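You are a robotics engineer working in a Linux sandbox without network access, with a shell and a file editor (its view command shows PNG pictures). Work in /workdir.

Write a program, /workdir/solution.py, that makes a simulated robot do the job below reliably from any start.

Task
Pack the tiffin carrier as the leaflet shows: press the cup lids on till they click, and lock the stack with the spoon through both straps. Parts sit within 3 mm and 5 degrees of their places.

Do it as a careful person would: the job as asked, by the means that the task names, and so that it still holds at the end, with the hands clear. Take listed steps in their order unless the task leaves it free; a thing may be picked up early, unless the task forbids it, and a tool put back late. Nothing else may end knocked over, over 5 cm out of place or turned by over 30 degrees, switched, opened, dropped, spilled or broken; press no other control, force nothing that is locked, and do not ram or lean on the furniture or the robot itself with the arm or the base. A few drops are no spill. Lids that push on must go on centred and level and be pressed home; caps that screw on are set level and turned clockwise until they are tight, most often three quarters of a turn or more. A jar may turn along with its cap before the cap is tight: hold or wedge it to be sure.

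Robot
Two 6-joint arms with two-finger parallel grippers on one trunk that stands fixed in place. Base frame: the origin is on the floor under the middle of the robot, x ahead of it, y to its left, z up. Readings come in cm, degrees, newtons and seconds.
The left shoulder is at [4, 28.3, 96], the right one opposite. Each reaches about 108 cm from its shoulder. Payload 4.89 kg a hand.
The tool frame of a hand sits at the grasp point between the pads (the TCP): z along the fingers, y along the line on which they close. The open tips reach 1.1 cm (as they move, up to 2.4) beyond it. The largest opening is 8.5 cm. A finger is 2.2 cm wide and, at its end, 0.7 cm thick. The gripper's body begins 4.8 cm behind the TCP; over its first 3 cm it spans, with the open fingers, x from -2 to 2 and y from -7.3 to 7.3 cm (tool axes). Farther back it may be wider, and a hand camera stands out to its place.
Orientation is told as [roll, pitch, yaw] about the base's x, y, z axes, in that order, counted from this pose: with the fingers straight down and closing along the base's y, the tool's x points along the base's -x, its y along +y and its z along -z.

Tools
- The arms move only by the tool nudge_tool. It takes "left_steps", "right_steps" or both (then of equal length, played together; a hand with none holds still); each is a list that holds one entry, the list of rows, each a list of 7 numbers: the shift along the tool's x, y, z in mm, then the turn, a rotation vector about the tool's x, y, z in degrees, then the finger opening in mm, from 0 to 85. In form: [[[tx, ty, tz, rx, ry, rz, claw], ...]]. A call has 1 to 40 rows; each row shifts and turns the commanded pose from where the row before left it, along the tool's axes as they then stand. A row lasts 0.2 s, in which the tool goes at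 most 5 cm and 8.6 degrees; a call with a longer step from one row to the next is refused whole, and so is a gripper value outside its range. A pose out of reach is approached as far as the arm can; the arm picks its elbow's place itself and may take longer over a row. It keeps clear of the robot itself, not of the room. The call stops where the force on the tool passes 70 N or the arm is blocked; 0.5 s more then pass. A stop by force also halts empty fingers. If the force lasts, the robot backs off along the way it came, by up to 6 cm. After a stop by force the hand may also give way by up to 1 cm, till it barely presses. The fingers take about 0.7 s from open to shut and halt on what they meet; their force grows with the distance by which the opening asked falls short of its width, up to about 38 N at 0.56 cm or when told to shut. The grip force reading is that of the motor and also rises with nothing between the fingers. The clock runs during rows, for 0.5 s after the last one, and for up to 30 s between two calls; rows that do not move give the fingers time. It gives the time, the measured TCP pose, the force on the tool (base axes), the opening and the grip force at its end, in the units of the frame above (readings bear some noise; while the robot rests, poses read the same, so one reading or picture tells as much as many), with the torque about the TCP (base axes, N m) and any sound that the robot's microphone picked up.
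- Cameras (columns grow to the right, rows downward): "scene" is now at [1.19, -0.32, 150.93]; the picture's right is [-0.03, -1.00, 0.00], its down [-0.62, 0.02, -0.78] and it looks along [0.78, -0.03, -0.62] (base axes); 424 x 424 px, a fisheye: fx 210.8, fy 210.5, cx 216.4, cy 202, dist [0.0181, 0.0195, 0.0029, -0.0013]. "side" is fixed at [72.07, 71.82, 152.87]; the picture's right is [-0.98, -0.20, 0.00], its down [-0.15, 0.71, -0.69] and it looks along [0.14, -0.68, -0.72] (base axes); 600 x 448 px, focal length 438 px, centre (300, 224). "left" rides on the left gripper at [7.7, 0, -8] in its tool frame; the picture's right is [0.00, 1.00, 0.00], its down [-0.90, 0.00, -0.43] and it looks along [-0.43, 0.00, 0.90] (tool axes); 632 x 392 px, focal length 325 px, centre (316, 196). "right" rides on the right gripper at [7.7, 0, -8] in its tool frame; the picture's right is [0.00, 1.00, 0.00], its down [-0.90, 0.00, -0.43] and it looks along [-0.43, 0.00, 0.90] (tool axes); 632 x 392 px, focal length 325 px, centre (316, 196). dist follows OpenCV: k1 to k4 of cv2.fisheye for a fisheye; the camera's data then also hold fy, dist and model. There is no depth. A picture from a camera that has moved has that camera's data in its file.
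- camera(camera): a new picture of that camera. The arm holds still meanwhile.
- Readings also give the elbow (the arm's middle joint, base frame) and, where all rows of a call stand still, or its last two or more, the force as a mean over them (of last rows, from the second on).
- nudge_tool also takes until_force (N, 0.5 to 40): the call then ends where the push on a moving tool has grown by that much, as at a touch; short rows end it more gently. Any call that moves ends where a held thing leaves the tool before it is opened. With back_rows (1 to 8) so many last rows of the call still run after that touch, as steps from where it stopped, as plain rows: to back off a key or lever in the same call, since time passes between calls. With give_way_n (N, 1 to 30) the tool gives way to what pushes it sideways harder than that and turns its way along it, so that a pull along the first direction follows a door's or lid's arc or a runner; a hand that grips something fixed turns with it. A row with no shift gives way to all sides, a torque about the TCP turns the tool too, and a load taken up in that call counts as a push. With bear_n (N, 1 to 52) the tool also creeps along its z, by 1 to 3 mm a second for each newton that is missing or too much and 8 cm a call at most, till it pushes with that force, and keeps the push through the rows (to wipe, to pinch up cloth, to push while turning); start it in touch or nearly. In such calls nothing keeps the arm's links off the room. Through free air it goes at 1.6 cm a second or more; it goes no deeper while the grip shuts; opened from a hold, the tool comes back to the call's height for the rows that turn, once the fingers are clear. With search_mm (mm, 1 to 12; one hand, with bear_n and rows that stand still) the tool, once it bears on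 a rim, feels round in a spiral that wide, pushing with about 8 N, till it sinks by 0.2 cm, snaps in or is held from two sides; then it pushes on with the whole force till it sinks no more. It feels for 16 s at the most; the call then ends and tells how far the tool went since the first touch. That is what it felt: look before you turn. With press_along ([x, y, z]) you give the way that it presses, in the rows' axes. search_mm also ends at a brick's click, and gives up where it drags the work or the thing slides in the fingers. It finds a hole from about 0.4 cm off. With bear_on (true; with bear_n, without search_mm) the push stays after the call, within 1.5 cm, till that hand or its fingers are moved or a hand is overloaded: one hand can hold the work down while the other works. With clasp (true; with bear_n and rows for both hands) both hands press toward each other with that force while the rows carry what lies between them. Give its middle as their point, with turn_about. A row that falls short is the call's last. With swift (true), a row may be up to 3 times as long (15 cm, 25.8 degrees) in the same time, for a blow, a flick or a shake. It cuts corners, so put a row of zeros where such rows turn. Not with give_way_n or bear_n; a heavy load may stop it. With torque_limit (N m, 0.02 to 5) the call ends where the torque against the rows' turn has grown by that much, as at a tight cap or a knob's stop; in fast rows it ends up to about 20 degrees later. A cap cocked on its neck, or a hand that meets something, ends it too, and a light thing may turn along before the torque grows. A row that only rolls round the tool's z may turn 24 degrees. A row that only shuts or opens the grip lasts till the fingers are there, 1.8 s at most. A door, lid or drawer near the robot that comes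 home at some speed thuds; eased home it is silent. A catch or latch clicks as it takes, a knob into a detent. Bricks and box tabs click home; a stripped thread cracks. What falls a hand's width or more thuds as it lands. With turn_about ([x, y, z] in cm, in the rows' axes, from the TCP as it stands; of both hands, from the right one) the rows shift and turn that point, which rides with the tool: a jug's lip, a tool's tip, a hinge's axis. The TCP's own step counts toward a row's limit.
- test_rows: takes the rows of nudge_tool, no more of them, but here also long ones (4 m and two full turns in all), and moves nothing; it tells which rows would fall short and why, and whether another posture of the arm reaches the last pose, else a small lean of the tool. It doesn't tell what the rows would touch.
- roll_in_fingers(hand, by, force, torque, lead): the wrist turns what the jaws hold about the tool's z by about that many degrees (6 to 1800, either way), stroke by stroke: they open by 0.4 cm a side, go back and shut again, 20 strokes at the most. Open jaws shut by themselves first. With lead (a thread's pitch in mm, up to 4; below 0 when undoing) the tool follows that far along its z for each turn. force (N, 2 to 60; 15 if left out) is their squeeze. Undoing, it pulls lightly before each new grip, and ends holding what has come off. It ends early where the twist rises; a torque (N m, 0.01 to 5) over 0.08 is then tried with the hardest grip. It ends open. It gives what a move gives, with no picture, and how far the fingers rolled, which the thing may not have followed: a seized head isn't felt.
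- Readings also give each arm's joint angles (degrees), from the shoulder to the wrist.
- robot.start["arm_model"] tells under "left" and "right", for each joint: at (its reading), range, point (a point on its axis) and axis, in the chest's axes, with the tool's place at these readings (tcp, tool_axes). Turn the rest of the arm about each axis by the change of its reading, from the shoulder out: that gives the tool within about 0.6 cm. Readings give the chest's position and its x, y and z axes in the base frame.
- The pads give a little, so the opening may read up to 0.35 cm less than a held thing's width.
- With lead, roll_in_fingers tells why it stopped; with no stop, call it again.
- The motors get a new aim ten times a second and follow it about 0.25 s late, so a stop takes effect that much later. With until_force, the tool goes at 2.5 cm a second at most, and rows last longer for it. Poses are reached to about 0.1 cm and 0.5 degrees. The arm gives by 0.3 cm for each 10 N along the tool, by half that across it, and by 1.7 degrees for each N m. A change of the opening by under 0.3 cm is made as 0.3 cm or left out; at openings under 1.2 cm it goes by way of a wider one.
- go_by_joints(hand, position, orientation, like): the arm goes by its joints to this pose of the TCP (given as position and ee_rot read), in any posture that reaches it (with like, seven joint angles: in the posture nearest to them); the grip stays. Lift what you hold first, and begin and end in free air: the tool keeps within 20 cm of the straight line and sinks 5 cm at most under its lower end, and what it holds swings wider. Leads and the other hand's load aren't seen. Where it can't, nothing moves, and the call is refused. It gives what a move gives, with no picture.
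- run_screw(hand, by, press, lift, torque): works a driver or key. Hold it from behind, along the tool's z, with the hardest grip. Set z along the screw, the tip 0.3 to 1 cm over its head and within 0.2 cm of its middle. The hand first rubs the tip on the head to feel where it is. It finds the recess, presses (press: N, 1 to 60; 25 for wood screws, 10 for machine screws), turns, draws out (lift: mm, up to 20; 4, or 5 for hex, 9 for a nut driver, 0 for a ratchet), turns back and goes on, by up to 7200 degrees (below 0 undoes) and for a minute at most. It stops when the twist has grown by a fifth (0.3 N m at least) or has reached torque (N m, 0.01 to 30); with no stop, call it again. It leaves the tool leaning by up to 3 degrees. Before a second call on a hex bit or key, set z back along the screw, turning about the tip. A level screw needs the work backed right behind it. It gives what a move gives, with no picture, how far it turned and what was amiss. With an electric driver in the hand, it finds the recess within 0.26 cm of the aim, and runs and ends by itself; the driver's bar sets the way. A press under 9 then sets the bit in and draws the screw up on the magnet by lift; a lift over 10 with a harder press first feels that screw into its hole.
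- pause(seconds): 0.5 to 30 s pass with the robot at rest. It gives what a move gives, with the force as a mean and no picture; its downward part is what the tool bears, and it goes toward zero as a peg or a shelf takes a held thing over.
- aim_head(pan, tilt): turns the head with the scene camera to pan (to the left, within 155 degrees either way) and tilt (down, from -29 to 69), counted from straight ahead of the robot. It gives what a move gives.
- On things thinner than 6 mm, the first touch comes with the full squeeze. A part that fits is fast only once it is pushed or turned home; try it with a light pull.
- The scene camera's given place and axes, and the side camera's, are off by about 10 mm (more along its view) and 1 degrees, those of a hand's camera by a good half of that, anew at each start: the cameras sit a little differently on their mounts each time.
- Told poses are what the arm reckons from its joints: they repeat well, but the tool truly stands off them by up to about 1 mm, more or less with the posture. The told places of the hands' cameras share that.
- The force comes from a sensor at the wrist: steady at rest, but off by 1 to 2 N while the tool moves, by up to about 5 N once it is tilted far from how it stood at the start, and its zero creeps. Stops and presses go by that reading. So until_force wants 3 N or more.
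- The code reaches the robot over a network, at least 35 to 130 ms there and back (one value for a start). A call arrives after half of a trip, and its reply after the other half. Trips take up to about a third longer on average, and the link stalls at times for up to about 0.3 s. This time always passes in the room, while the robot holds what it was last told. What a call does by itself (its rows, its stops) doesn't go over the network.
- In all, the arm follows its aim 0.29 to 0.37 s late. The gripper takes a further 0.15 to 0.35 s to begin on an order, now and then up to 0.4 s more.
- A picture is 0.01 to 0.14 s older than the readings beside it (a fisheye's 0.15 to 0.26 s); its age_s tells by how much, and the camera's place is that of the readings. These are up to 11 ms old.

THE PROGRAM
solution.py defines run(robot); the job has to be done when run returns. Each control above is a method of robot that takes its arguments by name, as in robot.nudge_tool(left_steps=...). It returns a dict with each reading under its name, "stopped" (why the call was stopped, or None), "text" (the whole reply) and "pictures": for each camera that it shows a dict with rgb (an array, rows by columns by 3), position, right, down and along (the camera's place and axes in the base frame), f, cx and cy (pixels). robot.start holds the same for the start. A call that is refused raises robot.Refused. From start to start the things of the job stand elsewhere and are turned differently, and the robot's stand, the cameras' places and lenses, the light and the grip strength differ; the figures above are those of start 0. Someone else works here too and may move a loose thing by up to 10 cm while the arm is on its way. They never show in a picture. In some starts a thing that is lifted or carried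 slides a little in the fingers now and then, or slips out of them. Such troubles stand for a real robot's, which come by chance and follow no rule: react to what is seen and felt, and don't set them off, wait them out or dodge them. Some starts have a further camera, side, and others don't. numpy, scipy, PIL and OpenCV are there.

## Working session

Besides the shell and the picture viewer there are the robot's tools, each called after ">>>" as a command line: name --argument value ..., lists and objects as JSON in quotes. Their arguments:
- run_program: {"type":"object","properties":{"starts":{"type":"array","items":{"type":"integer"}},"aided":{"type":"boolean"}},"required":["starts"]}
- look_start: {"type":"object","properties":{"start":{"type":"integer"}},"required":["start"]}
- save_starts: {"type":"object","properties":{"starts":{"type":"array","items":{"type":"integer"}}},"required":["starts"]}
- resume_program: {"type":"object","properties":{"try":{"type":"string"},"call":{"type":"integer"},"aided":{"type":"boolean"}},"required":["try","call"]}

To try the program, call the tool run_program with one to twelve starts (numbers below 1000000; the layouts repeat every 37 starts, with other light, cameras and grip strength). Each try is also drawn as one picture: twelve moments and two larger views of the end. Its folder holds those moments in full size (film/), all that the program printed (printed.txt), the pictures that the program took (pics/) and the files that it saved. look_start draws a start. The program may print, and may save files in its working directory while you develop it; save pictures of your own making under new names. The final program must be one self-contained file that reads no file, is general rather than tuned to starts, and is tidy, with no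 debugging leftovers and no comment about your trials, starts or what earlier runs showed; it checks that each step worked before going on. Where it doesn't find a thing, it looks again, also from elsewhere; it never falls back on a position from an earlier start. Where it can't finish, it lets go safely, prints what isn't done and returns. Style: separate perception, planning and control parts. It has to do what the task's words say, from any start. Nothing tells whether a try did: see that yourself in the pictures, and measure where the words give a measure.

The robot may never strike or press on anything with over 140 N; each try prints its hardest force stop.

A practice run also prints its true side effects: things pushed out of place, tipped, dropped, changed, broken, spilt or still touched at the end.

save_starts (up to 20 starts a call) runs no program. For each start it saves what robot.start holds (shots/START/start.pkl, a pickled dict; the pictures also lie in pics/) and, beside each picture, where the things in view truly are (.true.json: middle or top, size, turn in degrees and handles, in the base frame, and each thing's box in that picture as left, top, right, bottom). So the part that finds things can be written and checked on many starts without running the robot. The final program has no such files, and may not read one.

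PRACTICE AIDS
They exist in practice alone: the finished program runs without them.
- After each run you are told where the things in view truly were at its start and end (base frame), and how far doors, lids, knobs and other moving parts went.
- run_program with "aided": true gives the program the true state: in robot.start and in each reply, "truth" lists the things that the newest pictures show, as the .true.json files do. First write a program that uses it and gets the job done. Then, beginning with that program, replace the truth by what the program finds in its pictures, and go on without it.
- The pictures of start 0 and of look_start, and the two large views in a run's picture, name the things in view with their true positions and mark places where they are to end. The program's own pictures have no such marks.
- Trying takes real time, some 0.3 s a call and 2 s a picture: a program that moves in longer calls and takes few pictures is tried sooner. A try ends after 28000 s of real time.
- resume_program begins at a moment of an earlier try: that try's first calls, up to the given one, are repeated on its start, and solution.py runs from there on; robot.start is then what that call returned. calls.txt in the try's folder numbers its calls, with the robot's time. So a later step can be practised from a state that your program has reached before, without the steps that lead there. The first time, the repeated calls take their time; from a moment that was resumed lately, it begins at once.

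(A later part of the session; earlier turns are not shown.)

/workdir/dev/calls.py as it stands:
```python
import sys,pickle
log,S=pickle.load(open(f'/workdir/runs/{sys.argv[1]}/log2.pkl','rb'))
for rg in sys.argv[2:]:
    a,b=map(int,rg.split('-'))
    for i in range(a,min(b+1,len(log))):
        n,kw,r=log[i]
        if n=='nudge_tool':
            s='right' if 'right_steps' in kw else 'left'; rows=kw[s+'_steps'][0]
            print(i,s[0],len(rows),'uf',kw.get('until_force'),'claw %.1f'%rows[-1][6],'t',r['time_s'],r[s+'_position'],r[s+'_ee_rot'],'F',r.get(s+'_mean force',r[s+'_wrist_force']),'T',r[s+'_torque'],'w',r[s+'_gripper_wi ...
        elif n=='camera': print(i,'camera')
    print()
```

>>> run_program --starts '[0,2,4,11,12,22,36,13,14,15,16,18]' --aided true

```text
start 0: the program ran to its end; ended at 1494 s after 661 calls; force stops 0; side effects: none; picture: runs/038_start0/film.png
truly, at the start (base frame, cm): tiffin frame middle [86.4, -4.1, 83.2], turned 8.0 degrees; deep tiffin tin middle [80.3, 12.1, 78.6], turned -97.0 degrees; tiffin cover middle [81.2, 34.8, 76.6], turned -106.0 degrees; flatbread tin middle [98.2, 36.1, 77.4], turned -106.0 degrees; relish cup middle [76.0, -21.5, 77.1], turned 90.0 degrees; tiffin divider middle [94.4, -46.2, 77.4], turned 101.0 degrees; fried dumpling middle [90.9, -21.0, 77.4], turned 90.0 degrees; relish cup middle [76.0, -29.3, 77.1], turned 90.0 degrees; deep tiffin tin middle [97.1, 16.7, 78.6], turned 88.0 degrees; fried dumpling middle [87.6, -28.4, 77.4], turned -155.0 degrees; tiffin handle middle [97.5, -26.5, 79.1], turned -90.0 degrees; relish cup middle [76.0, -37.1, 77.1], turned 90.0 degrees; fried dumpling middle [90.9, -34.6, 77.4], turned 170.0 degrees; locking spoon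 middle [103.3, -30.0, 76.7], turned -90.0 degrees; relish cup lid middle [83.7, -21.5, 76.7], turned 90.0 degrees; relish cup lid middle [80.6, -46.3, 76.7], turned -54.0 degrees
truly, at the end (base frame, cm): tiffin frame middle [80.6, -5.4, 83.2], turned 93.0 degrees; deep tiffin tin middle [80.6, -5.5, 77.4], turned -172.0 degrees; tiffin cover middle [80.7, -5.5, 89.5], turned -91.0 degrees; flatbread tin middle [80.7, -5.4, 87.2], turned -139.0 degrees; relish cup middle [83.8, -5.4, 76.4], turned 86.0 degrees; tiffin divider middle [80.0, -6.7, 82.2], turned 153.0 degrees; fried dumpling middle [82.1, -2.5, 82.2], turned 152.0 degrees; relish cup middle [78.8, -2.9, 76.4], turned 12.0 degrees; deep tiffin tin middle [80.5, -5.5, 82.9], turned 102.0 degrees; fried dumpling middle [82.3, -8.3, 82.2], turned 147.0 degrees; tiffin handle middle [80.5, -5.4, 93.3], turned -88.0 degrees; relish cup middle [79.3, -8.1, 76.4], turned 174.0 degrees; fried dumpling middle [77.3, -5.7, 82.2], turned -178.0 degrees; locking spoon middle [80.7, -7.7, 90.9], turned -88.0 degrees; relish cup lid middle [78.8, -2.9, 78.6], turned 52.0 degrees; relish cup lid middle [83.8, -5.4, 78.6], turned -7.0 degrees
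The carrier is packed and locked.

start 2: the program ran to its end; ended at 1641 s after 712 calls; force stops 0; side effects: none; picture: runs/038_start2/film.png
truly, at the start (base frame, cm): tiffin frame middle [83.4, 4.6, 83.2], turned -35.0 degrees; deep tiffin tin middle [74.0, 25.7, 78.6], turned 56.0 degrees; tiffin cover middle [76.0, 44.1, 76.6], turned 105.0 degrees; flatbread tin middle [97.0, 45.5, 77.4], turned -163.0 degrees; relish cup middle [69.8, -32.1, 77.1], turned -130.0 degrees; tiffin divider middle [87.5, -46.4, 76.5], turned -138.0 degrees; fried dumpling middle [77.0, -41.2, 77.4], turned -85.0 degrees; relish cup middle [71.0, -24.3, 77.1], turned 90.0 degrees; deep tiffin tin middle [92.0, 27.5, 78.6], turned 101.0 degrees; fried dumpling middle [85.9, -22.8, 77.4], turned 130.0 degrees; tiffin handle middle [92.5, -21.5, 79.1], turned -90.0 degrees; relish cup middle [69.8, -41.9, 77.1], turned -97.0 degrees; fried dumpling middle [84.8, -15.8, 77.4], turned 3.0 degrees; locking spoon middle [98.3, -25.0, 76.7], turned -90.0 degrees; relish cup lid middle [78.7, -16.5, 76.7], turned 90.0 degrees; relish cup lid middle [78.7, -24.3, 76.7], turned 90.0 degrees
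truly, at the end (base frame, cm): tiffin frame middle [74.9, 1.8, 83.2], turned -88.0 degrees; deep tiffin tin middle [74.8, 1.8, 77.4], turned -13.0 degrees; tiffin cover middle [74.8, 1.9, 89.5], turned 76.0 degrees; flatbread tin middle [74.8, 1.8, 87.2], turned 78.0 degrees; relish cup middle [78.0, 1.9, 76.4], turned -144.0 degrees; tiffin divider middle [76.3, 1.8, 82.2], turned -88.0 degrees; fried dumpling middle [76.5, -1.1, 82.2], turned -133.0 degrees; relish cup middle [73.2, 4.4, 76.4], turned 30.0 degrees; deep tiffin tin middle [74.8, 1.8, 82.9], turned 97.0 degrees; fried dumpling middle [71.6, 1.6, 82.2], turned 133.0 degrees; tiffin handle middle [74.8, 1.8, 93.3], turned -88.0 degrees; relish cup middle [73.2, -0.9, 76.4], turned -15.0 degrees; fried dumpling middle [76.4, 4.7, 82.2], turned 76.0 degrees; locking spoon middle [74.9, -0.4, 90.9], turned -88.0 degrees; relish cup lid middle [73.2, 4.4, 78.6], turned 9.0 degrees; relish cup lid middle [78.0, 1.9, 78.6], turned 127.0 degrees
The carrier is packed and locked.

start 4: the program ran to its end; ended at 677 s after 347 calls; force stops 0; side effects: none; picture: runs/038_start4/film.png
truly, at the start (base frame, cm): tiffin frame middle [88.1, -3.3, 83.2], turned -159.0 degrees; deep tiffin tin middle [64.6, 11.1, 78.6], turned 64.0 degrees; tiffin cover middle [67.0, 39.9, 76.4], turned -11.0 degrees; flatbread tin middle [89.7, 35.5, 77.4], turned -143.0 degrees; relish cup middle [66.0, -21.5, 77.1], turned 90.0 degrees; tiffin divider middle [73.1, -47.9, 77.4], turned -140.0 degrees; fried dumpling middle [88.8, -47.6, 77.4], turned -110.0 degrees; relish cup middle [66.0, -29.3, 77.1], turned 90.0 degrees; deep tiffin tin middle [86.8, 15.4, 78.6], turned 88.0 degrees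; fried dumpling middle [80.9, -27.8, 77.4], turned 130.0 degrees; tiffin handle middle [87.5, -26.5, 79.1], turned -90.0 degrees; relish cup middle [66.0, -37.1, 77.1], turned 90.0 degrees; fried dumpling middle [87.2, -40.6, 77.4], turned 117.0 degrees; locking spoon middle [93.3, -29.9, 76.7], turned -90.0 degrees; relish cup lid middle [80.9, -17.1, 76.0], turned -9.0 degrees; relish cup lid middle [73.7, -29.3, 76.7], turned 90.0 degrees
truly, at the end (base frame, cm): tiffin frame middle [70.5, -6.0, 83.2], turned -89.0 degrees; deep tiffin tin middle [70.6, -6.0, 77.4], turned 5.0 degrees; tiffin cover middle [67.0, 39.9, 76.4], turned -11.0 degrees; flatbread tin middle [89.7, 35.5, 77.4], turned -143.0 degrees; relish cup middle [73.6, -6.0, 76.4], turned 66.0 degrees; tiffin divider middle [73.1, -47.9, 77.4], turned -140.0 degrees; fried dumpling middle [88.8, -47.6, 77.4], turned -110.0 degrees; relish cup middle [65.8, -26.7, 78.0], turned 18.0 degrees; deep tiffin tin middle [86.8, 15.4, 78.6], turned 88.0 degrees; fried dumpling middle [80.9, -27.8, 77.4], turned 130.0 degrees; tiffin handle middle [87.5, -26.5, 79.1], turned -90.0 degrees; relish cup middle [66.0, -37.1, 77.1], turned 90.0 degrees; fried dumpling middle [87.2, -40.6, 77.4], turned 117.0 degrees; locking spoon middle [93.3, -29.9, 76.7], turned -90.0 degrees; relish cup lid middle [80.9, -17.1, 75.9], turned -9.0 degrees; relish cup lid middle [73.7, -29.3, 76.7], turned 90.0 degrees
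Setback: the cup slipped out of the fingers.
Setback: the cup slipped out of the fingers.
Stopped: the cup can't be found. Not done: green relish, red relish, yellow relish, lid of the green relish, lid of the red relish, lid of the yellow relish, second deep tin, divider, dumpling 1, dumpling 2, dumpling 3, flatbread tin, cover, handle, spoon

start 11: the program ran to its end; ended at 522 s after 285 calls; force stops 0; side effects: tiffin cup on the floor; picture: runs/038_start11/film.png
truly, at the start (base frame, cm): tiffin frame middle [77.2, -4.2, 83.2], turned 178.0 degrees; deep tiffin tin middle [68.1, 16.8, 78.6], turned -148.0 degrees; tiffin cover middle [68.4, 41.1, 76.6], turned 17.0 degrees; flatbread tin middle [93.8, 42.5, 77.2], turned 160.0 degrees; relish cup middle [66.0, -21.5, 77.1], turned 90.0 degrees; tiffin divider middle [78.4, -48.2, 77.6], turned 44.0 degrees; fried dumpling middle [80.9, -21.0, 77.4], turned 90.0 degrees; relish cup middle [66.1, -45.9, 77.1], turned 132.0 degrees; deep tiffin tin middle [85.1, 12.2, 78.6], turned 166.0 degrees; fried dumpling middle [80.9, -27.8, 77.4], turned 130.0 degrees; tiffin handle middle [87.5, -26.5, 79.1], turned -90.0 degrees; relish cup middle [64.6, -37.8, 77.1], turned 94.0 degrees; fried dumpling middle [89.6, -46.0, 77.4], turned 52.0 degrees; locking spoon middle [93.3, -30.0, 76.7], turned -90.0 degrees; relish cup lid middle [73.7, -21.5, 76.7], turned 90.0 degrees; relish cup lid middle [71.3, -28.9, 76.7], turned 127.0 degrees
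truly, at the end (base frame, cm): tiffin frame middle [70.5, -3.6, 83.2], turned 90.0 degrees; deep tiffin tin middle [70.5, -3.6, 77.4], turned 150.0 degrees; tiffin cover middle [68.4, 41.1, 76.6], turned 17.0 degrees; flatbread tin middle [93.8, 42.5, 77.2], turned 160.0 degrees; relish cup middle [36.9, -28.4, 1.5], turned 77.0 degrees; tiffin divider middle [78.4, -48.2, 77.6], turned 44.0 degrees; fried dumpling middle [80.9, -21.0, 77.4], turned 90.0 degrees; relish cup middle [66.1, -45.9, 77.1], turned 132.0 degrees; deep tiffin tin middle [85.1, 12.2, 78.6], turned 166.0 degrees; fried dumpling middle [80.9, -27.8, 77.4], turned 130.0 degrees; tiffin handle middle [87.5, -26.5, 79.1], turned -90.0 degrees; relish cup middle [64.6, -37.8, 77.1], turned 94.0 degrees; fried dumpling middle [89.6, -46.0, 77.4], turned 52.0 degrees; locking spoon middle [93.3, -30.0, 76.7], turned -90.0 degrees; relish cup lid middle [73.7, -21.5, 76.7], turned 90.0 degrees; relish cup lid middle [71.3, -28.9, 76.7], turned 127.0 degrees
Setback: the cup slipped out of the fingers.
Stopped: the cup can't be found. Not done: green relish, red relish, yellow relish, lid of the green relish, lid of the red relish, lid of the yellow relish, second deep tin, divider, dumpling 1, dumpling 2, dumpling 3, flatbread tin, cover, handle, spoon

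start 12: the program ran to its end; ended at 2001 s after 880 calls; force stops 0; side effects: none; picture: runs/038_start12/film.png
truly, at the start (base frame, cm): tiffin frame middle [84.8, -9.9, 83.2], turned -60.0 degrees; deep tiffin tin middle [76.4, 14.8, 78.6], turned 89.0 degrees; tiffin cover middle [79.1, 31.1, 76.6], turned -104.0 degrees; flatbread tin middle [99.4, 37.6, 77.3], turned 126.0 degrees; relish cup middle [69.8, -23.9, 77.1], turned 89.0 degrees; tiffin divider middle [93.4, -51.8, 77.4], turned -11.0 degrees; fried dumpling middle [84.7, -23.7, 77.4], turned 89.0 degrees; relish cup middle [69.7, -31.7, 77.1], turned 89.0 degrees; deep tiffin tin middle [92.3, 8.0, 78.6], turned -178.0 degrees; fried dumpling middle [84.8, -32.7, 77.4], turned -8.0 degrees; tiffin handle middle [91.2, -29.3, 79.1], turned -91.0 degrees; relish cup middle [69.5, -39.5, 77.1], turned 89.0 degrees; fried dumpling middle [76.3, -31.2, 77.4], turned -169.0 degrees; locking spoon middle [97.0, -32.8, 76.7], turned -91.0 degrees; relish cup lid middle [77.5, -24.1, 76.7], turned 89.0 degrees; relish cup lid middle [74.1, -47.4, 76.7], turned 127.0 degrees
truly, at the end (base frame, cm): tiffin frame middle [75.1, -6.4, 83.2], turned -91.0 degrees; deep tiffin tin middle [75.2, -6.4, 77.4], turned 17.0 degrees; tiffin cover middle [75.3, -6.5, 89.5], turned -174.0 degrees; flatbread tin middle [75.3, -6.5, 87.2], turned 85.0 degrees; relish cup middle [78.3, -6.4, 76.4], turned 63.0 degrees; tiffin divider middle [74.5, -5.2, 82.2], turned 29.0 degrees; fried dumpling middle [76.9, -3.7, 82.2], turned 149.0 degrees; relish cup middle [73.7, -3.6, 76.4], turned 9.0 degrees; deep tiffin tin middle [75.2, -6.5, 82.9], turned -176.0 degrees; fried dumpling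 middle [71.9, -6.3, 82.2], turned -16.0 degrees; tiffin handle middle [75.0, -6.4, 93.3], turned -91.0 degrees; relish cup middle [73.6, -9.1, 76.4], turned 160.0 degrees; fried dumpling middle [76.8, -9.4, 82.2], turned 132.0 degrees; locking spoon middle [75.1, -8.8, 90.9], turned -90.0 degrees; relish cup lid middle [73.7, -3.6, 78.6], turned 19.0 degrees; relish cup lid middle [78.3, -6.4, 78.6], turned 170.0 degrees
Setback: the deep tin isn't where it was.
The carrier is packed and locked.

start 22: the program ran to its end; ended at 1835 s after 762 calls; force stops 0; side effects: tiffin spoon is still touched; picture: runs/038_start22/film.png
truly, at the start (base frame, cm): tiffin frame middle [92.9, -6.7, 83.2], turned 105.0 degrees; deep tiffin tin middle [75.6, 5.9, 78.6], turned -108.0 degrees; tiffin cover middle [73.4, 34.4, 76.4], turned 109.0 degrees; flatbread tin middle [94.2, 30.0, 77.4], turned -111.0 degrees; relish cup middle [71.2, -49.0, 77.1], turned -179.0 degrees; tiffin divider middle [82.9, -56.3, 76.5], turned 154.0 degrees; fried dumpling middle [76.6, -16.2, 75.9], turned -6.0 degrees; relish cup middle [70.0, -21.9, 76.4], turned 28.0 degrees; deep tiffin tin middle [90.7, 10.9, 78.6], turned 91.0 degrees; fried dumpling middle [69.9, -31.8, 77.4], turned -174.0 degrees; tiffin handle middle [92.5, -31.5, 79.1], turned -90.0 degrees; relish cup middle [71.0, -42.1, 77.1], turned 90.0 degrees; fried dumpling middle [85.9, -39.6, 77.4], turned 170.0 degrees; locking spoon middle [98.3, -34.9, 76.7], turned -90.0 degrees; relish cup lid middle [97.2, -52.5, 76.7], turned -139.0 degrees; relish cup lid middle [78.0, -30.6, 76.7], turned -60.0 degrees
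truly, at the end (base frame, cm): tiffin frame middle [81.7, -7.3, 83.2], turned 93.0 degrees; deep tiffin tin middle [81.8, -7.3, 77.4], turned 172.0 degrees; tiffin cover middle [81.8, -7.3, 89.5], turned 72.0 degrees; flatbread tin middle [81.8, -7.3, 87.2], turned -118.0 degrees; relish cup middle [84.7, -7.3, 76.4], turned -143.0 degrees; tiffin divider middle [83.1, -7.2, 82.2], turned -86.0 degrees; fried dumpling middle [83.3, -4.5, 82.3], turned 27.0 degrees; relish cup middle [80.1, -4.7, 76.4], turned -95.0 degrees; deep tiffin tin middle [81.7, -7.4, 82.9], turned 93.0 degrees; fried dumpling middle [83.6, -10.2, 82.2], turned 129.0 degrees; tiffin handle middle [81.8, -7.3, 93.3], turned 93.0 degrees; relish cup middle [80.4, -10.1, 76.4], turned 163.0 degrees; fried dumpling middle [78.6, -7.6, 82.2], turned -177.0 degrees; locking spoon middle [83.5, -27.0, 92.1], turned -82.0 degrees; relish cup lid middle [80.4, -10.1, 78.6], turned 78.0 degrees; relish cup lid middle [84.7, -7.3, 78.6], turned -97.0 degrees
 isn't where it was.
Setback: the spoon didn't go into the straps.
Stopped: there is no free place for the spoon. Not done: spoon
Setback: there is no free place for the spoon.
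Setback: there is no free place for the spoon.
Setback: there is no free place for the spoon.
Setback: there is no free place for the spoon.
Setback: there is no free place for the spoon.
Setback: there is no free place for the spoon.
Setback: there is no free place for the spoon.
Setback: there is no free place for the spoon.
Setback: there is no free place for the spoon.
Setback: there is no free place for the spoon.

start 36: the program ran to its end; ended at 1551 s after 705 calls; force stops 0; side effects: none; picture: runs/038_start36/film.png
truly, at the start (base frame, cm): tiffin frame middle [92.3, -15.6, 83.2], turned -15.0 degrees; deep tiffin tin middle [69.6, 0.5, 78.4], turned -104.0 degrees; tiffin cover middle [69.9, 26.4, 76.6], turned 63.0 degrees; flatbread tin middle [97.0, 25.0, 77.4], turned -6.0 degrees; relish cup middle [71.0, -31.5, 77.1], turned 90.0 degrees; tiffin divider middle [90.2, -59.2, 77.2], turned 21.0 degrees; fried dumpling middle [83.6, -17.6, 75.8], turned 0.0 degrees; relish cup middle [71.0, -39.3, 77.1], turned 90.0 degrees; deep tiffin tin middle [94.7, 0.0, 78.3], turned -180.0 degrees; fried dumpling middle [77.6, -38.3, 77.4], turned 101.0 degrees; tiffin handle middle [92.5, -36.5, 79.1], turned -90.0 degrees; relish cup middle [85.8, -33.1, 77.1], turned -2.0 degrees; fried dumpling middle [85.9, -44.6, 77.4], turned 170.0 degrees; locking spoon middle [98.3, -39.9, 76.7], turned -90.0 degrees; relish cup lid middle [78.4, -46.0, 76.7], turned 2.0 degrees; relish cup lid middle [69.9, -57.0, 76.7], turned -83.0 degrees
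truly, at the end (base frame, cm): tiffin frame middle [81.6, -7.5, 83.2], turned -89.0 degrees; deep tiffin tin middle [81.7, -7.6, 77.4], turned -176.0 degrees; tiffin cover middle [81.6, -7.6, 89.5], turned 53.0 degrees; flatbread tin middle [81.5, -7.6, 87.2], turned -36.0 degrees; relish cup middle [84.9, -7.5, 76.4], turned 134.0 degrees; tiffin divider middle [80.9, -6.4, 82.2], turned 31.0 degrees; fried dumpling middle [83.2, -4.6, 82.2], turned -40.0 degrees; relish cup middle [80.0, -5.0, 76.4], turned 42.0 degrees; deep tiffin tin middle [81.6, -7.6, 82.9], turned 163.0 degrees; fried dumpling middle [83.3, -10.4, 82.2], turned 52.0 degrees; tiffin handle middle [81.6, -7.6, 93.3], turned 91.0 degrees; relish cup middle [80.2, -10.1, 76.4], turned 99.0 degrees; fried dumpling middle [78.3, -7.6, 82.2], turned -179.0 degrees; locking spoon middle [81.7, -9.8, 90.9], turned -89.0 degrees; relish cup lid middle [80.0, -5.0, 78.6], turned -56.0 degrees; relish cup lid middle [84.9, -7.5, 78.6], turned -98.0 degrees
Setback: the spoon slipped out of the fingers.
The carrier is packed and locked.

start 13: the program ran to its end; ended at 1602 s after 684 calls; force stops 0; side effects: none; picture: runs/038_start13/film.png
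truly, at the start (base frame, cm): tiffin frame middle [85.0, -2.4, 83.2], turned 116.0 degrees; deep tiffin tin middle [64.6, 15.2, 78.4], turned 18.0 degrees; tiffin cover middle [67.0, 39.2, 76.6], turned -130.0 degrees; flatbread tin middle [93.5, 38.2, 77.4], turned 166.0 degrees; relish cup middle [65.4, -22.6, 77.1], turned 89.0 degrees; tiffin divider middle [83.6, -42.9, 77.4], turned -1.0 degrees; fried dumpling middle [80.4, -22.5, 77.4], turned 89.0 degrees; relish cup middle [64.6, -36.0, 77.1], turned 161.0 degrees; deep tiffin tin middle [86.4, 22.0, 78.6], turned 86.0 degrees; fried dumpling middle [80.2, -29.3, 77.4], turned 129.0 degrees; tiffin handle middle [86.8, -28.1, 79.1], turned -91.0 degrees; relish cup middle [68.4, -45.5, 77.1], turned 28.0 degrees; fried dumpling middle [80.0, -36.1, 77.4], turned 169.0 degrees; locking spoon middle [92.5, -31.7, 76.7], turned -91.0 degrees; relish cup lid middle [73.1, -22.8, 76.7], turned 89.0 degrees; relish cup lid middle [72.0, -30.5, 76.7], turned -100.0 degrees
truly, at the end (base frame, cm): tiffin frame middle [69.8, -2.3, 83.2], turned 90.0 degrees; deep tiffin tin middle [69.9, -2.5, 82.9], turned -13.0 degrees; tiffin cover middle [69.8, -2.4, 89.5], turned 138.0 degrees; flatbread tin middle [69.9, -2.4, 87.2], turned 84.0 degrees; relish cup middle [73.1, -2.5, 76.4], turned 79.0 degrees; tiffin divider middle [69.2, -1.2, 82.2], turned 30.0 degrees; fried dumpling middle [66.5, -2.5, 82.2], turned 80.0 degrees; relish cup middle [68.3, 0.4, 76.4], turned 117.0 degrees; deep tiffin tin middle [69.9, -2.4, 77.4], turned 13.0 degrees; fried dumpling middle [71.5, 0.5, 82.2], turned 162.0 degrees; tiffin handle middle [69.8, -2.4, 93.3], turned -90.0 degrees; relish cup middle [68.4, -5.1,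 76.4], turned 104.0 degrees; fried dumpling middle [71.5, -5.4, 82.2], turned 79.0 degrees; locking spoon middle [69.9, -4.8, 90.9], turned -90.0 degrees; relish cup lid middle [68.4, -5.1, 78.6], turned 12.0 degrees; relish cup lid middle [73.1, -2.5, 78.6], turned -102.0 degrees
The carrier is packed and locked.

start 14: the program ran to its end; ended at 1176 s after 531 calls; force stops 0; side effects: none; picture: runs/038_start14/film.png
truly, at the start (base frame, cm): tiffin frame middle [85.1, -17.1, 83.2], turned 125.0 degrees; deep tiffin tin middle [72.1, 1.6, 78.6], turned -165.0 degrees; tiffin cover middle [71.6, 28.5, 76.6], turned 33.0 degrees; flatbread tin middle [90.7, 26.6, 77.4], turned -22.0 degrees; relish cup middle [71.0, -31.9, 77.1], turned 88.0 degrees; tiffin divider middle [88.8, -52.5, 77.4], turned -2.0 degrees; fried dumpling middle [85.9, -32.1, 77.4], turned 88.0 degrees; relish cup middle [70.6, -39.7, 77.1], turned 88.0 degrees; deep tiffin tin middle [91.2, 4.6, 78.6], turned 75.0 degrees; fried dumpling middle [85.6, -38.9, 77.4], turned 128.0 degrees; tiffin handle middle [92.2, -37.8, 79.1], turned -92.0 degrees; relish cup middle [70.2, -50.8, 77.1], turned 88.0 degrees; fried dumpling middle [85.3, -45.6, 77.4], turned 168.0 degrees; locking spoon middle [97.9, -41.6, 76.7], turned -92.0 degrees; relish cup lid middle [78.7, -32.2, 76.7], turned 88.0 degrees; relish cup lid middle [77.9, -42.3, 76.7], turned 13.0 degrees
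truly, at the end (base frame, cm): tiffin frame middle [74.7, -16.4, 83.2], turned 91.0 degrees; deep tiffin tin middle [74.7, -16.5, 77.4], turned 108.0 degrees; tiffin cover middle [71.6, 28.5, 76.6], turned 33.0 degrees; flatbread tin middle [90.7, 26.6, 77.4], turned -22.0 degrees; relish cup middle [77.8, -16.5, 76.4], turned 69.0 degrees; tiffin divider middle [88.8, -52.5, 77.4], turned -2.0 degrees; fried dumpling middle [85.9, -32.1, 77.4], turned 88.0 degrees; relish cup middle [73.1, -13.8, 76.4], turned -10.0 degrees; deep tiffin tin middle [91.2, 4.6, 78.6], turned 75.0 degrees; fried dumpling middle [85.6, -38.9, 77.4], turned 128.0 degrees; tiffin handle middle [92.2, -37.8, 79.1], turned -92.0 degrees; relish cup middle [73.2, -19.2, 76.4], turned 167.0 degrees; fried dumpling middle [85.3, -45.6, 77.4], turned 168.0 degrees; locking spoon middle [97.9, -41.6, 76.7], turned -92.0 degrees; relish cup lid middle [75.5, -31.3, 76.7], turned 61.0 degrees; relish cup lid middle [77.8, -16.5, 78.6], turned 65.0 degrees
Setback: the lid slipped out of the fingers.
Stopped: the lid can't be found. Not done: green relish, red relish, yellow relish, lid of the yellow relish, second deep tin, divider, dumpling 1, dumpling 2, dumpling 3, flatbread tin, cover, handle, spoon

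start 15: the program ran to its end; ended at 1607 s after 670 calls; force stops 0; side effects: none; picture: runs/038_start15/film.png
truly, at the start (base frame, cm): tiffin frame middle [86.9, -4.7, 83.2], turned -158.0 degrees; deep tiffin tin middle [67.7, 18.5, 78.6], turned -85.0 degrees; tiffin cover middle [68.8, 34.6, 76.6], turned -91.0 degrees; flatbread tin middle [91.1, 37.3, 77.4], turned -101.0 degrees; relish cup middle [65.5, -18.4, 77.1], turned 91.0 degrees; tiffin divider middle [84.5, -38.0, 77.4], turned 1.0 degrees; fried dumpling middle [80.4, -17.7, 77.4], turned 91.0 degrees; relish cup middle [65.4, -28.9, 77.1], turned 3.0 degrees; deep tiffin tin middle [85.7, 21.2, 78.6], turned -18.0 degrees; fried dumpling middle [67.9, -44.5, 77.4], turned -46.0 degrees; tiffin handle middle [87.1, -23.1, 79.1], turned -89.0 degrees; relish cup middle [74.8, -43.8, 77.1], turned -8.0 degrees; fried dumpling middle [80.6, -31.3, 77.4], turned 171.0 degrees; locking spoon middle [92.9, -26.5, 76.7], turned -89.0 degrees; relish cup lid middle [73.2, -18.3, 76.7], turned 91.0 degrees; relish cup lid middle [73.3, -26.1, 76.7], turned 91.0 degrees
truly, at the end (base frame, cm): tiffin frame middle [69.4, 0.2, 83.2], turned -88.0 degrees; deep tiffin tin middle [69.3, 0.2, 77.4], turned -154.0 degrees; tiffin cover middle [69.3, 0.3, 89.5], turned -129.0 degrees; flatbread tin middle [69.3, 0.2, 87.2], turned -159.0 degrees; relish cup middle [72.4, 0.4, 76.4], turned 82.0 degrees; tiffin divider middle [68.6, 1.3, 82.2], turned 32.0 degrees; fried dumpling middle [66.0, 0.1, 82.2], turned 79.0 degrees; relish cup middle [67.6, 2.8, 76.4], turned -53.0 degrees; deep tiffin tin middle [69.3, 0.2, 82.9], turned -66.0 degrees; fried dumpling middle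 [71.0, -2.6, 82.2], turned -86.0 degrees; tiffin handle middle [69.3, 0.1, 93.3], turned -88.0 degrees; relish cup middle [67.8, -2.5, 76.4], turned 68.0 degrees; fried dumpling middle [70.8, 3.0, 82.2], turned -130.0 degrees; locking spoon middle [69.4, -2.1, 90.9], turned -88.0 degrees; relish cup lid middle [67.8, -2.5, 78.6], turned 4.0 degrees; relish cup lid middle [67.6, 2.8, 78.6], turned 20.0 degrees
Setback: the lid isn't where it was.
The carrier is packed and locked.

start 16: the program ran to its end; ended at 1778 s after 855 calls; force stops 0; side effects: tiffin handle on the floor; picture: runs/038_start16/film.png
truly, at the start (base frame, cm): tiffin frame middle [75.8, -5.0, 83.2], turned -38.0 degrees; deep tiffin tin middle [65.5, 17.0, 78.6], turned -126.0 degrees; tiffin cover middle [67.3, 40.2, 76.4], turned 128.0 degrees; flatbread tin middle [91.4, 39.7, 77.2], turned -108.0 degrees; relish cup middle [65.6, -21.7, 77.1], turned 90.0 degrees; tiffin divider middle [84.3, -41.5, 77.4], turned 0.0 degrees; fried dumpling middle [74.2, -47.6, 77.4], turned 45.0 degrees; relish cup middle [65.1, -44.1, 77.1], turned -9.0 degrees; deep tiffin tin middle [84.2, 17.3, 78.6], turned -144.0 degrees; fried dumpling middle [81.2, -26.7, 77.4], turned 160.0 degrees; tiffin handle middle [87.1, -26.6, 79.1], turned -90.0 degrees; relish cup middle [65.6, -37.3, 77.1], turned 90.0 degrees; fried dumpling middle [80.5, -34.8, 77.4], turned 170.0 degrees; locking spoon middle [92.9, -30.1, 76.7], turned -90.0 degrees; relish cup lid middle [73.3, -21.7, 76.7], turned 90.0 degrees; relish cup lid middle [66.9, -30.2, 76.7], turned -35.0 degrees
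truly, at the end (base frame, cm): tiffin frame middle [66.7, -8.4, 83.2], turned -89.0 degrees; deep tiffin tin middle [66.7, -8.4, 77.4], turned 164.0 degrees; tiffin cover middle [66.6, -8.3, 89.5], turned 70.0 degrees; flatbread tin middle [66.7, -8.4, 87.2], turned -174.0 degrees; relish cup middle [69.9, -8.3, 76.4], turned 63.0 degrees; tiffin divider middle [65.9, -7.2, 82.2], turned 31.0 degrees; fried dumpling middle [68.3, -11.2, 82.2], turned 6.0 degrees; relish cup middle [65.0, -5.7, 76.4], turned -24.0 degrees; deep tiffin tin middle [66.6, -8.4, 82.9], turned 169.0 degrees; fried dumpling middle [63.3, -8.4, 82.2], turned 163.0 degrees; tiffin handle middle [-18.1, -44.0, 1.5], turned 96.0 degrees; relish cup middle [65.1, -11.0, 76.4], turned 162.0 degrees; fried dumpling middle [68.3, -5.4, 82.2], turned -129.0 degrees; locking spoon middle [92.9, -30.1, 76.7], turned -90.0 degrees; relish cup lid middle [65.0, -5.7, 78.6], turned 3.0 degrees; relish cup lid middle [69.9, -8.3, 78.6], turned -6.0 degrees
Setback: the carrier isn't where it was.
Setback: the cup slipped out of the fingers.
Stopped: the handle can't be found. Not done: handle, spoon

start 18: the program ran to its end; ended at 388 s after 169 calls; force stops 0; side effects: none; picture: runs/038_start18/film.png
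truly, at the start (base frame, cm): tiffin frame middle [76.4, -14.5, 83.2], turned 103.0 degrees; deep tiffin tin middle [70.2, 9.2, 78.6], turned 147.0 degrees; tiffin cover middle [68.8, 32.5, 76.4], turned 168.0 degrees; flatbread tin middle [92.4, 30.4, 77.4], turned -61.0 degrees; relish cup middle [65.6, -30.5, 77.1], turned -108.0 degrees; tiffin divider middle [77.3, -57.8, 77.4], turned -144.0 degrees; fried dumpling middle [80.9, -31.0, 77.4], turned 90.0 degrees; relish cup middle [66.0, -39.3, 77.1], turned 90.0 degrees; deep tiffin tin middle [87.3, 8.7, 78.6], turned 90.0 degrees; fried dumpling middle [80.9, -37.8, 77.4], turned 130.0 degrees; tiffin handle middle [87.5, -36.5, 79.1], turned -90.0 degrees; relish cup middle [65.0, -48.8, 77.1], turned 179.0 degrees; fried dumpling middle [94.3, -55.1, 77.4], turned -141.0 degrees; locking spoon middle [93.3, -39.9, 76.7], turned -90.0 degrees; relish cup lid middle [74.0, -27.6, 76.2], turned 137.0 degrees; relish cup lid middle [66.1, -56.6, 76.7], turned -158.0 degrees
truly, at the end (base frame, cm): tiffin frame middle [69.4, -14.5, 83.2], turned 101.0 degrees; deep tiffin tin middle [70.2, 9.2, 78.6], turned 147.0 degrees; tiffin cover middle [68.8, 32.5, 76.4], turned 168.0 degrees; flatbread tin middle [92.4, 30.4, 77.4], turned -61.0 degrees; relish cup middle [65.6, -30.5, 77.1], turned -108.0 degrees; tiffin divider middle [77.3, -57.8, 77.4], turned -144.0 degrees; fried dumpling middle [80.9, -31.0, 77.4], turned 90.0 degrees; relish cup middle [66.0, -39.3, 77.1], turned 90.0 degrees; deep tiffin tin middle [87.3, 8.7, 78.6], turned 90.0 degrees; fried dumpling middle [80.9, -37.8, 77.4], turned 130.0 degrees; tiffin handle middle [87.5, -36.5, 79.1], turned -90.0 degrees; relish cup middle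 [65.0, -48.8, 77.1], turned 179.0 degrees; fried dumpling middle [94.3, -55.1, 77.4], turned -141.0 degrees; locking spoon middle [93.3, -39.9, 76.7], turned -90.0 degrees; relish cup lid middle [74.0, -27.6, 76.2], turned 137.0 degrees; relish cup lid middle [66.1, -56.6, 76.7], turned -158.0 degrees
Stopped: the cup can't be found. Not done: frame, first deep tin, green relish, red relish, yellow relish, lid of the green relish, lid of the red relish, lid of the yellow relish, second deep tin, divider, dumpling 1, dumpling 2, dumpling 3, flatbread tin, cover, handle, spoon
```

```bash
cd /workdir; cat dev/slips.py; for s in 4 11; do echo == $s; grep -vE "stock|stack [123]|SEAT" runs/038_start$s/out.txt | sed -E 's/ +/ /g' | cut -c1-150 | sed -n '/PICK cup/,$p' | head -32; done
```

```text
import sys,pickle,glob,re,numpy as np
for run in sorted(g for a in sys.argv[1:] for g in glob.glob(f'/workdir/runs/{a}*')):
    try: log,S=pickle.load(open(run+'/log2.pkl','rb'))
    except Exception: continue
    L=open(run+'/out.txt').read().split('\n'); n=0
    for l in L:
        m=re.match(r'\[(\d+)\]',l)
        if m: n=int(m[1])
        if 'slipped out' in l:
            i=n
            while i<len(log) and not(log[i][0]=='nudge_tool' and any(log[i][2][s+'_gripper_width']<.1 and s+'_steps' in log[i][1] for s in('left','right'))): i+=1
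            if i>=len(log): print(run,l); continue
            kw,r=log[i][1:]; s='right' if 'right_steps' in kw else 'left'
            j=i
            while not(log[j][0]=='nudge_tool' and len(log[j][1].get(s+'_steps',[[]])[0])==1): j-=1
            g=log[j][2]; d=np.subtract(r[s+'_position'],g[s+'_position'])
            print(run[14:],l[13:-27],'call',i,'+%d'%(i-j),'dt %.1f'%(r['time_s']-g['time_s']),'moved',d.round(1),(r['stopped'] or '')[8:20],'of',len(kw[s+'_steps'][0]),r.get('heard',''))
== 4
[142] PICK cup [ 65.98 -21.36 75.6 ] right slant 0 merit 0.58 t=273 sim=298
[149] follow 2 True cup s0.72 tilt 0.0/0 err [-0.08 0.15 -0. ] raw s0.75 z 75.52 t 0.1
[157] held cup s0.78 tilt 1.3/0 err [ 0.1 0.1 -0.22] moved [-0.12 0.01 0.19 0.23 -1.14 0. ]
[161] held cup s0.70 tilt 0.5/1 err [ 0.03 0.16 -0.18] moved [ 0. 0. 0. 0. -0. -0.01]
[164] lowered -0.15 miss [ 0.02 -0.01 -0.15] F [0. 1. 0.8] w 4.71
[176] PICK cup [ 66. -29.15 75.6 ] right slant 14 merit 0.73 t=336 sim=382
[181] follow 2 True cup s0.77 tilt 0.0/0 err [-0.03 0.15 -0. ] raw s0.80 z 75.55 t 0.4
[186] REPLY stopped in row 6 (right hand): the held thing left the tool; the commanded pose is now the measured one thud
Setback: the cup slipped out of the fingers.
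[193] look over [ 66.5 -29.05 97.65] ['cup']
[204] now missing [] cup s0.71 tilt 0.6/0 err [-0.03 0.09 -0.13]
[204] PICK cup [ 66.87 -31.31 75.47] right slant 14 merit 0.73 t=375 sim=438
[209] follow 2 True cup s0.77 tilt 0.0/0 err [-0.03 0.09 -0. ] raw s0.79 z 75.55 t 0.4
[214] REPLY stopped in row 5 (right hand): the held thing left the tool; the commanded pose is now the measured one 
Setback: the cup slipped out of the fingers.
[221] look over [ 67.09 -30.95 96.2 ] ['cup']
[232] now missing ['cup'] spoon s0.75 tilt 0.4/0 err [ 0.01 0.19 -0.24] yaw 0.1
[232] look over [ 66.87 -31.31 75.6 ] ['cup']
[242] now missing ['cup'] spoon s0.75 tilt 0.4/0 err [ 0.01 0.19 -0.24] yaw 0.1
[242] look over [ 72.46 -26.95 74. ] ['cup']
[252] now missing ['cup'] spoon s0.75 tilt 0.4/0 err [ 0.01 0.19 -0.24] yaw 0.1
[252] look over [ 72.49 -46.95 74. ] ['cup']
[262] now missing ['cup'] spoon s0.75 tilt 0.4/0 err [ 0.01 0.19 -0.24] yaw 0.1
[262] look over [ 86.46 -26.93 74. ] ['cup']
[272] now missing ['cup'] spoon s0.67 tilt 0.0/0 err [-0.07 0.23 -0. ] yaw 0.0
[272] look over [ 86.49 -46.93 74. ] ['cup']
[282] now missing ['cup'] spoon s0.67 tilt 0.0/0 err [-0.07 0.23 -0. ] yaw 0.0
[282] look over [72.44 -4.95 74. ] ['cup']
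[292] now missing ['cup'] spoon s0.67 tilt 0.0/0 err [-0.07 0.23 -0. ] yaw 0.0
[292] look over [86.44 -4.93 74. ] ['cup']
[302] now missing ['cup'] spoon s0.67 tilt 0.0/0 err [-0.07 0.23 -0. ] yaw 0.0
[302] look over [72.41 17.05 74. ] ['cup']
== 11
[140] PICK cup [ 66.03 -21.56 75.6 ] right slant 0 merit 0.58 t=253 sim=284
[147] follow 2 True cup s0.78 tilt 0.0/0 err [ 0.08 -0.04 0. ] raw s0.79 z 75.65 t 0.3
[152] REPLY stopped in row 7 (right hand): the held thing left the tool; the commanded pose is now the measured one thud, thud
Setback: the cup slipped out of the fingers.
[159] look over [ 66.06 -21.46 100.37] ['cup']
[170] now missing ['cup'] spoon s0.78 tilt 1.8/0 err [ 0.06 -0.1 0. ] yaw 0.2
[170] look over [ 66.08 -21.54 75.6 ] ['cup']
[180] now missing ['cup'] spoon s0.78 tilt 1.8/0 err [ 0.06 -0.1 0. ] yaw 0.2
[180] look over [ 72.5 -25.57 74. ] ['cup']
[190] now missing ['cup'] spoon s0.78 tilt 1.8/0 err [ 0.06 -0.1 0. ] yaw 0.2
[190] look over [72.47 -3.57 74. ] ['cup']
[200] now missing ['cup'] spoon s0.78 tilt 1.8/0 err [ 0.06 -0.1 0. ] yaw 0.2
[200] look over [ 86.5 -25.55 74. ] ['cup']
[210] now missing ['cup'] spoon s0.77 tilt 0.0/0 err [ 0.03 -0.01 0. ] yaw -0.1
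[210] look over [ 72.54 -45.57 74. ] ['cup']
[220] now missing ['cup'] spoon s0.77 tilt 0.0/0 err [ 0.03 -0.01 0. ] yaw -0.1
[220] look over [86.47 -3.55 74. ] ['cup']
[230] now missing ['cup'] spoon s0.77 tilt 0.0/0 err [ 0.03 -0.01 0. ] yaw -0.1
[230] look over [ 86.54 -45.55 74. ] ['cup']
[240] now missing ['cup'] spoon s0.77 tilt 0.0/0 err [ 0.03 -0.01 0. ] yaw -0.1
[240] look over [72.43 18.43 74. ] ['cup']
[253] now missing ['cup'] spoon s0.77 tilt 0.0/0 err [ 0.03 -0.01 0. ] yaw -0.1
[253] look over [86.43 18.45 74. ] ['cup']
[263] now missing ['cup'] spoon s0.77 tilt 0.0/0 err [ 0.03 -0.01 0. ] yaw -0.1
[263] look over [72.4 38.43 74. ] ['cup']
[274] now missing ['cup'] spoon s0.77 tilt 0.0/0 err [ 0.03 -0.01 0. ] yaw -0.1
[274] look over [86.4 38.45 74. ] ['cup']
[282] now missing ['cup'] spoon s0.77 tilt 0.0/0 err [ 0.03 -0.01 0. ] yaw -0.1
Stopped: the cup can't be found. Not done: green relish, red relish, yellow relish, lid of the green relish, lid of the red relish, lid of the yellow 
[285] END t=409 cpu=52 sim=522
```

```bash
cd /workdir; python3 dev/calls.py 038_start4 182-187 210-215 | cut -c1-170; python3 dev/calls.py 038_start11 148-153 | cut -c1-170; python3 dev/slips.py 038 029 022 023 024 025 026 027 028 021 020
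```

```text
182 r 9 uf 6.0 claw 64.0 t 400.5 [66.45, -29.0, 79.65] [-0.1, 14.2, 19.0] F [0.12, -0.31, 0.98] T [0.03, -0.01, 0.02] w 6.39 gf 0.1  
183 r 1 uf None claw 0.0 t 402.6 [66.46, -29.01, 79.66] [-0.1, 14.2, 19.0] F [0.01, -0.3, 1.15] T [0.05, -0.04, 0.03] w 4.71 gf 36.5  
184 r 2 uf None claw 0.0 t 403.7 [66.46, -29.01, 79.66] [-0.1, 14.2, 19.0] F [-0.01, -0.3, 1.08] T [0.08, -0.05, 0.02] w 4.71 gf 36.8  
185 r 10 uf 9.0 claw 0.0 t 406.4 [66.39, -29.07, 83.2] [0.1, 13.6, 19.0] F [0.14, -0.23, -0.5] T [0.06, -0.04, 0.01] w 4.71 gf 36.9  
186 r 8 uf None claw 0.0 t 408.2 [66.45, -29.1, 97.72] [0.2, 13.5, 19.1] F [0.0, -0.9, 0.4] T [0.18, -0.03, -0.01] w 0.44 gf 1.8 in row 6 (right hand): the held thing lef
187 r 16 uf None claw 85.0 t 412.1 [74.59, -10.31, 97.25] [-0.1, 0.1, 133.7] F [-0.3, 0.75, 0.28] T [-0.11, -0.04, 0.01] w 8.51 gf 0.1  

210 r 10 uf 6.0 claw 64.0 t 455.4 [67.23, -31.02, 79.6] [0.2, 14.2, 45.0] F [-0.35, -0.52, 1.17] T [0.13, -0.13, 0.03] w 6.44 gf 0.1  
211 r 1 uf None claw 0.0 t 457.6 [67.24, -31.03, 79.62] [0.2, 14.1, 45.0] F [-0.46, -0.53, 1.25] T [0.1, -0.08, 0.03] w 4.67 gf 36.7  
212 r 2 uf None claw 0.0 t 458.6 [67.24, -31.03, 79.62] [0.2, 14.1, 45.0] F [-0.47, -0.47, 1.2] T [0.15, -0.14, 0.03] w 4.67 gf 36.9  
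213 r 10 uf 9.0 claw 0.0 t 461.4 [67.13, -31.05, 83.19] [0.2, 14.2, 45.0] F [-0.1, -0.72, 0.09] T [0.2, -0.04, -0.01] w 4.67 gf 36.5  
214 r 8 uf None claw 0.0 t 463.1 [67.05, -31.01, 96.24] [0.0, 13.9, 45.0] F [0.1, -0.6, 0.6] T [0.13, 0.0, 0.0] w 0.0 gf 4.4 in row 5 (right hand): the held thing left th
215 r 13 uf None claw 85.0 t 466.4 [74.6, -10.34, 97.24] [-0.1, 0.0, 133.8] F [0.01, 0.38, 0.39] T [0.0, -0.01, 0.02] w 8.51 gf 0.1  

148 r 10 uf 6.0 claw 64.0 t 305.7 [65.97, -21.55, 79.6] [0.3, -0.2, 5.0] F [0.08, 0.49, 0.11] T [-0.02, 0.06, 0.01] w 6.39 gf 0.1  
149 r 1 uf None claw 0.0 t 307.6 [65.97, -21.56, 79.62] [0.3, -0.2, 5.0] F [0.1, 0.24, 0.26] T [-0.04, 0.01, 0.0] w 4.71 gf 41.2  
150 r 2 uf None claw 0.0 t 308.7 [65.97, -21.56, 79.62] [0.3, -0.2, 5.0] F [0.04, 0.22, 0.18] T [-0.07, 0.05, 0.02] w 4.71 gf 41.8  
151 r 9 uf 9.0 claw 0.0 t 311.2 [66.04, -21.44, 83.02] [-0.2, 0.3, 5.0] F [0.31, 0.04, -0.73] T [0.03, 0.02, 0.0] w 4.71 gf 40.7  
152 r 8 uf None claw 0.0 t 313.0 [65.99, -21.45, 100.41] [-0.2, 0.0, 5.0] F [0.9, 0.4, 0.1] T [-0.05, 0.12, -0.01] w 2.91 gf 1.9 in row 7 (right hand): the held thing lef
153 r 14 uf None claw 85.0 t 316.5 [70.56, -0.14, 100.44] [-0.1, -0.2, -94.2] F [0.15, 0.16, -0.02] T [-0.01, 0.0, 0.01] w 8.53 gf 0.0  

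/workdir/runs/021_start2 Setback: the cup slipped out of the fingers.
/workdir/runs/021_start6 Setback: the dumpling slipped out of the fingers.
022_start10 frame  call 106 +2 dt 3.6 moved [0.1 0.  3.5] in row 10 (l of 10 
022_start4 frame  call 64 +3 dt 6.0 moved [-2.9 -7.5  3.7] in row 8 (ri of 11 
022_start4 cup  call 240 +3 dt 4.3 moved [-0.1  0.   3.5]  of 3 
022_start4 cup  call 240 +3 dt 4.3 moved [-0.1  0.   3.5]  of 3 
022_start4 lid  call 306 +3 dt 5.8 moved [ 0.  -0.1 21. ] in row 8 (ri of 8 thud
029_start11 cup  call 150 +3 dt 4.2 moved [0.1 0.1 3.5]  of 3 
029_start11 divider  call 454 +2 dt 3.4 moved [-0.   0.   4.3] in row 10 (r of 16 
029_start36 lid  call 352 +4 dt 7.2 moved [-4.  13.2 18.4] in row 5 (ri of 17 thud
029_start8 handle  call 521 +2 dt 3.2 moved [-0.   0.   3.3] in row 8 (ri of 10 
/workdir/runs/038_start11 Setback: the cup slipped out of the fingers.
038_start14 lid  call 398 +4 dt 7.7 moved [-1.8  4.7 20.9] in row 3 (ri of 11 thud
038_start16 cup  call 138 +3 dt 4.4 moved [ 0.  -0.   3.6]  of 6 
038_start36 spoon  call 619 +2 dt 2.9 moved [0.  0.  3.4] in row 8 (ri of 9 
038_start4 cup  call 214 +3 dt 5.5 moved [-0.2  0.  16.6] in row 5 (ri of 8 
038_start4 cup  call 214 +3 dt 5.5 moved [-0.2  0.  16.6] in row 5 (ri of 8 
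```

```bash
cd /workdir; for s in 14 16; do echo == $s; grep -vE "stock|stack [123]|SEAT" runs/038_start$s/out.txt | sed -E 's/ +/ /g' | cut -c1-150 | grep -B7 -A6 -E "lid slipped|PICK handle|look over.*handle" | head -32; done
```

```text
== 14
[362] follow 2 True closed cup s0.63 tilt 0.4/0 err [-0.07 0.08 0.07] raw s0.63 z 74.97 t 0.4
[369] held closed cup s0.54 tilt 0.4/1 err [-0.04 0.07 0.04] moved [-0.04 0.01 0. -0. -0. 0.49]
[373] held closed cup s0.47 tilt 0.2/0 err [-0.04 0.14 0.03] moved [ 0. -0. 0. 0. -0. -0.24]
[376] lowered 0.02 miss [ 0.02 -0.13 0.02] F [0.6 0.9 1.9] w 1.4
[387] PICK lid [ 78.61 -32.21 75.6 ] right slant 14 merit 0.67 t=631 sim=934
[392] follow 2 True lid s0.74 tilt 0.0/0 err [-0.04 0.04 0. ] raw s0.75 z 75.63 t 0.1
[398] REPLY stopped in row 3 (right hand): the held thing left the tool; the commanded pose is now the measured one thud
Setback: the lid slipped out of the fingers.
[405] look over [ 76.35 -27.42 100.06] ['lid']
[415] now missing ['lid'] spoon s0.74 tilt 2.9/0 err [-0.06 0.04 -0. ] yaw -0.4
[415] look over [ 78.66 -32.16 75.6 ] ['lid']
[425] now missing ['lid'] spoon s0.74 tilt 2.9/0 err [-0.06 0.04 -0. ] yaw -0.4
[425] look over [ 76.84 -36.24 74. ] ['lid']
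[435] now missing ['lid'] spoon s0.74 tilt 2.9/0 err [-0.06 0.04 -0. ] yaw -0.4
== 16
[567] held flatbread tin s0.58 tilt 0.4/1 err [0. 0.09 0.2 ] moved [ 0. 0.02 0. -0. 0. 0.03]
[570] lowered 0.17 miss [-0.05 -0.01 0.17] F [ 0. -1.7 -2.6] w 0.42
[581] PICK cover [67.56 39.85 75.67] left slant 0 merit 1.23 t=802 sim=1311
[588] follow 2 True cover s0.57 tilt 16.0/15 err [ 0.27 -0.3 0.14] raw s0.57 z 75.54 t 16.0
[596] held cover s0.50 tilt 0.2/1 err [ 0.16 -0.04 0.29] moved [-0. -0.01 -0. -0. -0. 0.04]
[599] held cover s0.51 tilt 0.2/1 err [ 0.1 -0.05 0.34] moved [ 0. -0.01 -0. -0. -0. -0.01]
[602] lowered 0.24 miss [-0.02 -0.02 0.24] F [-0.5 1.1 1.1] w 0.46
[613] PICK handle [ 87.11 -26.59 76.4 ] right slant 0 merit 1.65 t=824 sim=1374
[620] follow 2 True handle s0.71 tilt 0.0/0 err [-0.01 0.02 0.05] yaw 0.2 raw s0.75 z 76.48 t 0.0
[627] held handle s0.60 tilt 0.3/0 err [-0.03 0.13 0.08] yaw 0.3 moved [-0.03 -0. 0. -0. -0. 0.16]
[630] held handle s0.59 tilt 0.2/0 err [-0.01 0.13 0.03] yaw 0.3 moved [ 0. -0. 0. -0. -0. -0.02]
[635] lowered 0.04 miss [-0.02 0.02 0.04] F [ 0.3 -1. -0.5] w 1.67
[646] PICK handle [66.69 -8.4 90.45] right slant 0 merit 1.65 t=846 sim=1435
[651] follow 2 True handle s0.63 tilt 0.1/0 err [-0.01 0.05 0.03] yaw 0.5 raw s0.63 z 90.58 t 0.1
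[658] held handle s0.60 tilt 0.1/0 err [0.04 0.12 0.05] yaw 0.2 moved [ 0.1 -0.01 0. 0. 0. 0.02]
[661] held handle s0.61 tilt 0.2/0 err [0.05 0.04 0.07] yaw 0.3 moved [ 0. 0.01 -0. -0. 0. -0.11]
[664] lowered 1.85 miss [-0.03 0.01 1.85] F [ 0.1 -1. -0.4] w 1.67
[666] held handle s0.60 tilt 0.1/0 err [0.05 0.05 0.02] yaw -0.2 moved [-0. -0.01 -0. 0. 0. 0.06]
[669] lowered 1.92 miss [-0.01 0.02 1.92] F [-0.4 -0.9 -0.9] w 1.67
--
[706] held handle s0.59 tilt 0.2/0 err [ 0.02 0.06 -0.03] yaw 0.0 moved [-0.03 -0. -0.01 -0. 0. 0.03]
[709] lowered 1.86 miss [-0.06 -0.03 1.86] F [ 0.2 -1.2 -0.7] w 1.67
[711] held handle s0.48 tilt 0.5/0 err [ 0.01 0.37 -0.22] yaw -0.6 moved [-0.27 0. -0.14 -0. -0. -0.1 ]
[714] lowered 1.30 miss [0.07 0.04 1.3 ] F [ 0. -1. -1.3] w 1.67
[716] held handle s0.17 tilt 2.1 at [66.5 -8.24 83.52] moved [ 0.96 0.01 -0.73 0.14 -0.38 -0.35]
[717] lowered -32.79 miss [ 0.03 0. -32.79] F [-0.27 -0.71 -2.22] w 1.67
[728] follow 3 False handle s0.63 tilt 1.5 at [66.84 -9.69 83.52] raw s0.09 z 83.63 t 1.7
[728] look over [66.69 -8.35 90.58] ['handle']
[739] now missing ['handle'] spoon s0.74 tilt 0.0/0 err [ 0.01 0.17 -0. ] yaw 0.0
[739] look over [72.52 -4.66 74. ] ['handle']
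[744] REPLY thud, thud
[749] now missing ['handle'] spoon s0.74 tilt 0.0/0 err [ 0.01 0.17 -0. ] yaw 0.0
```

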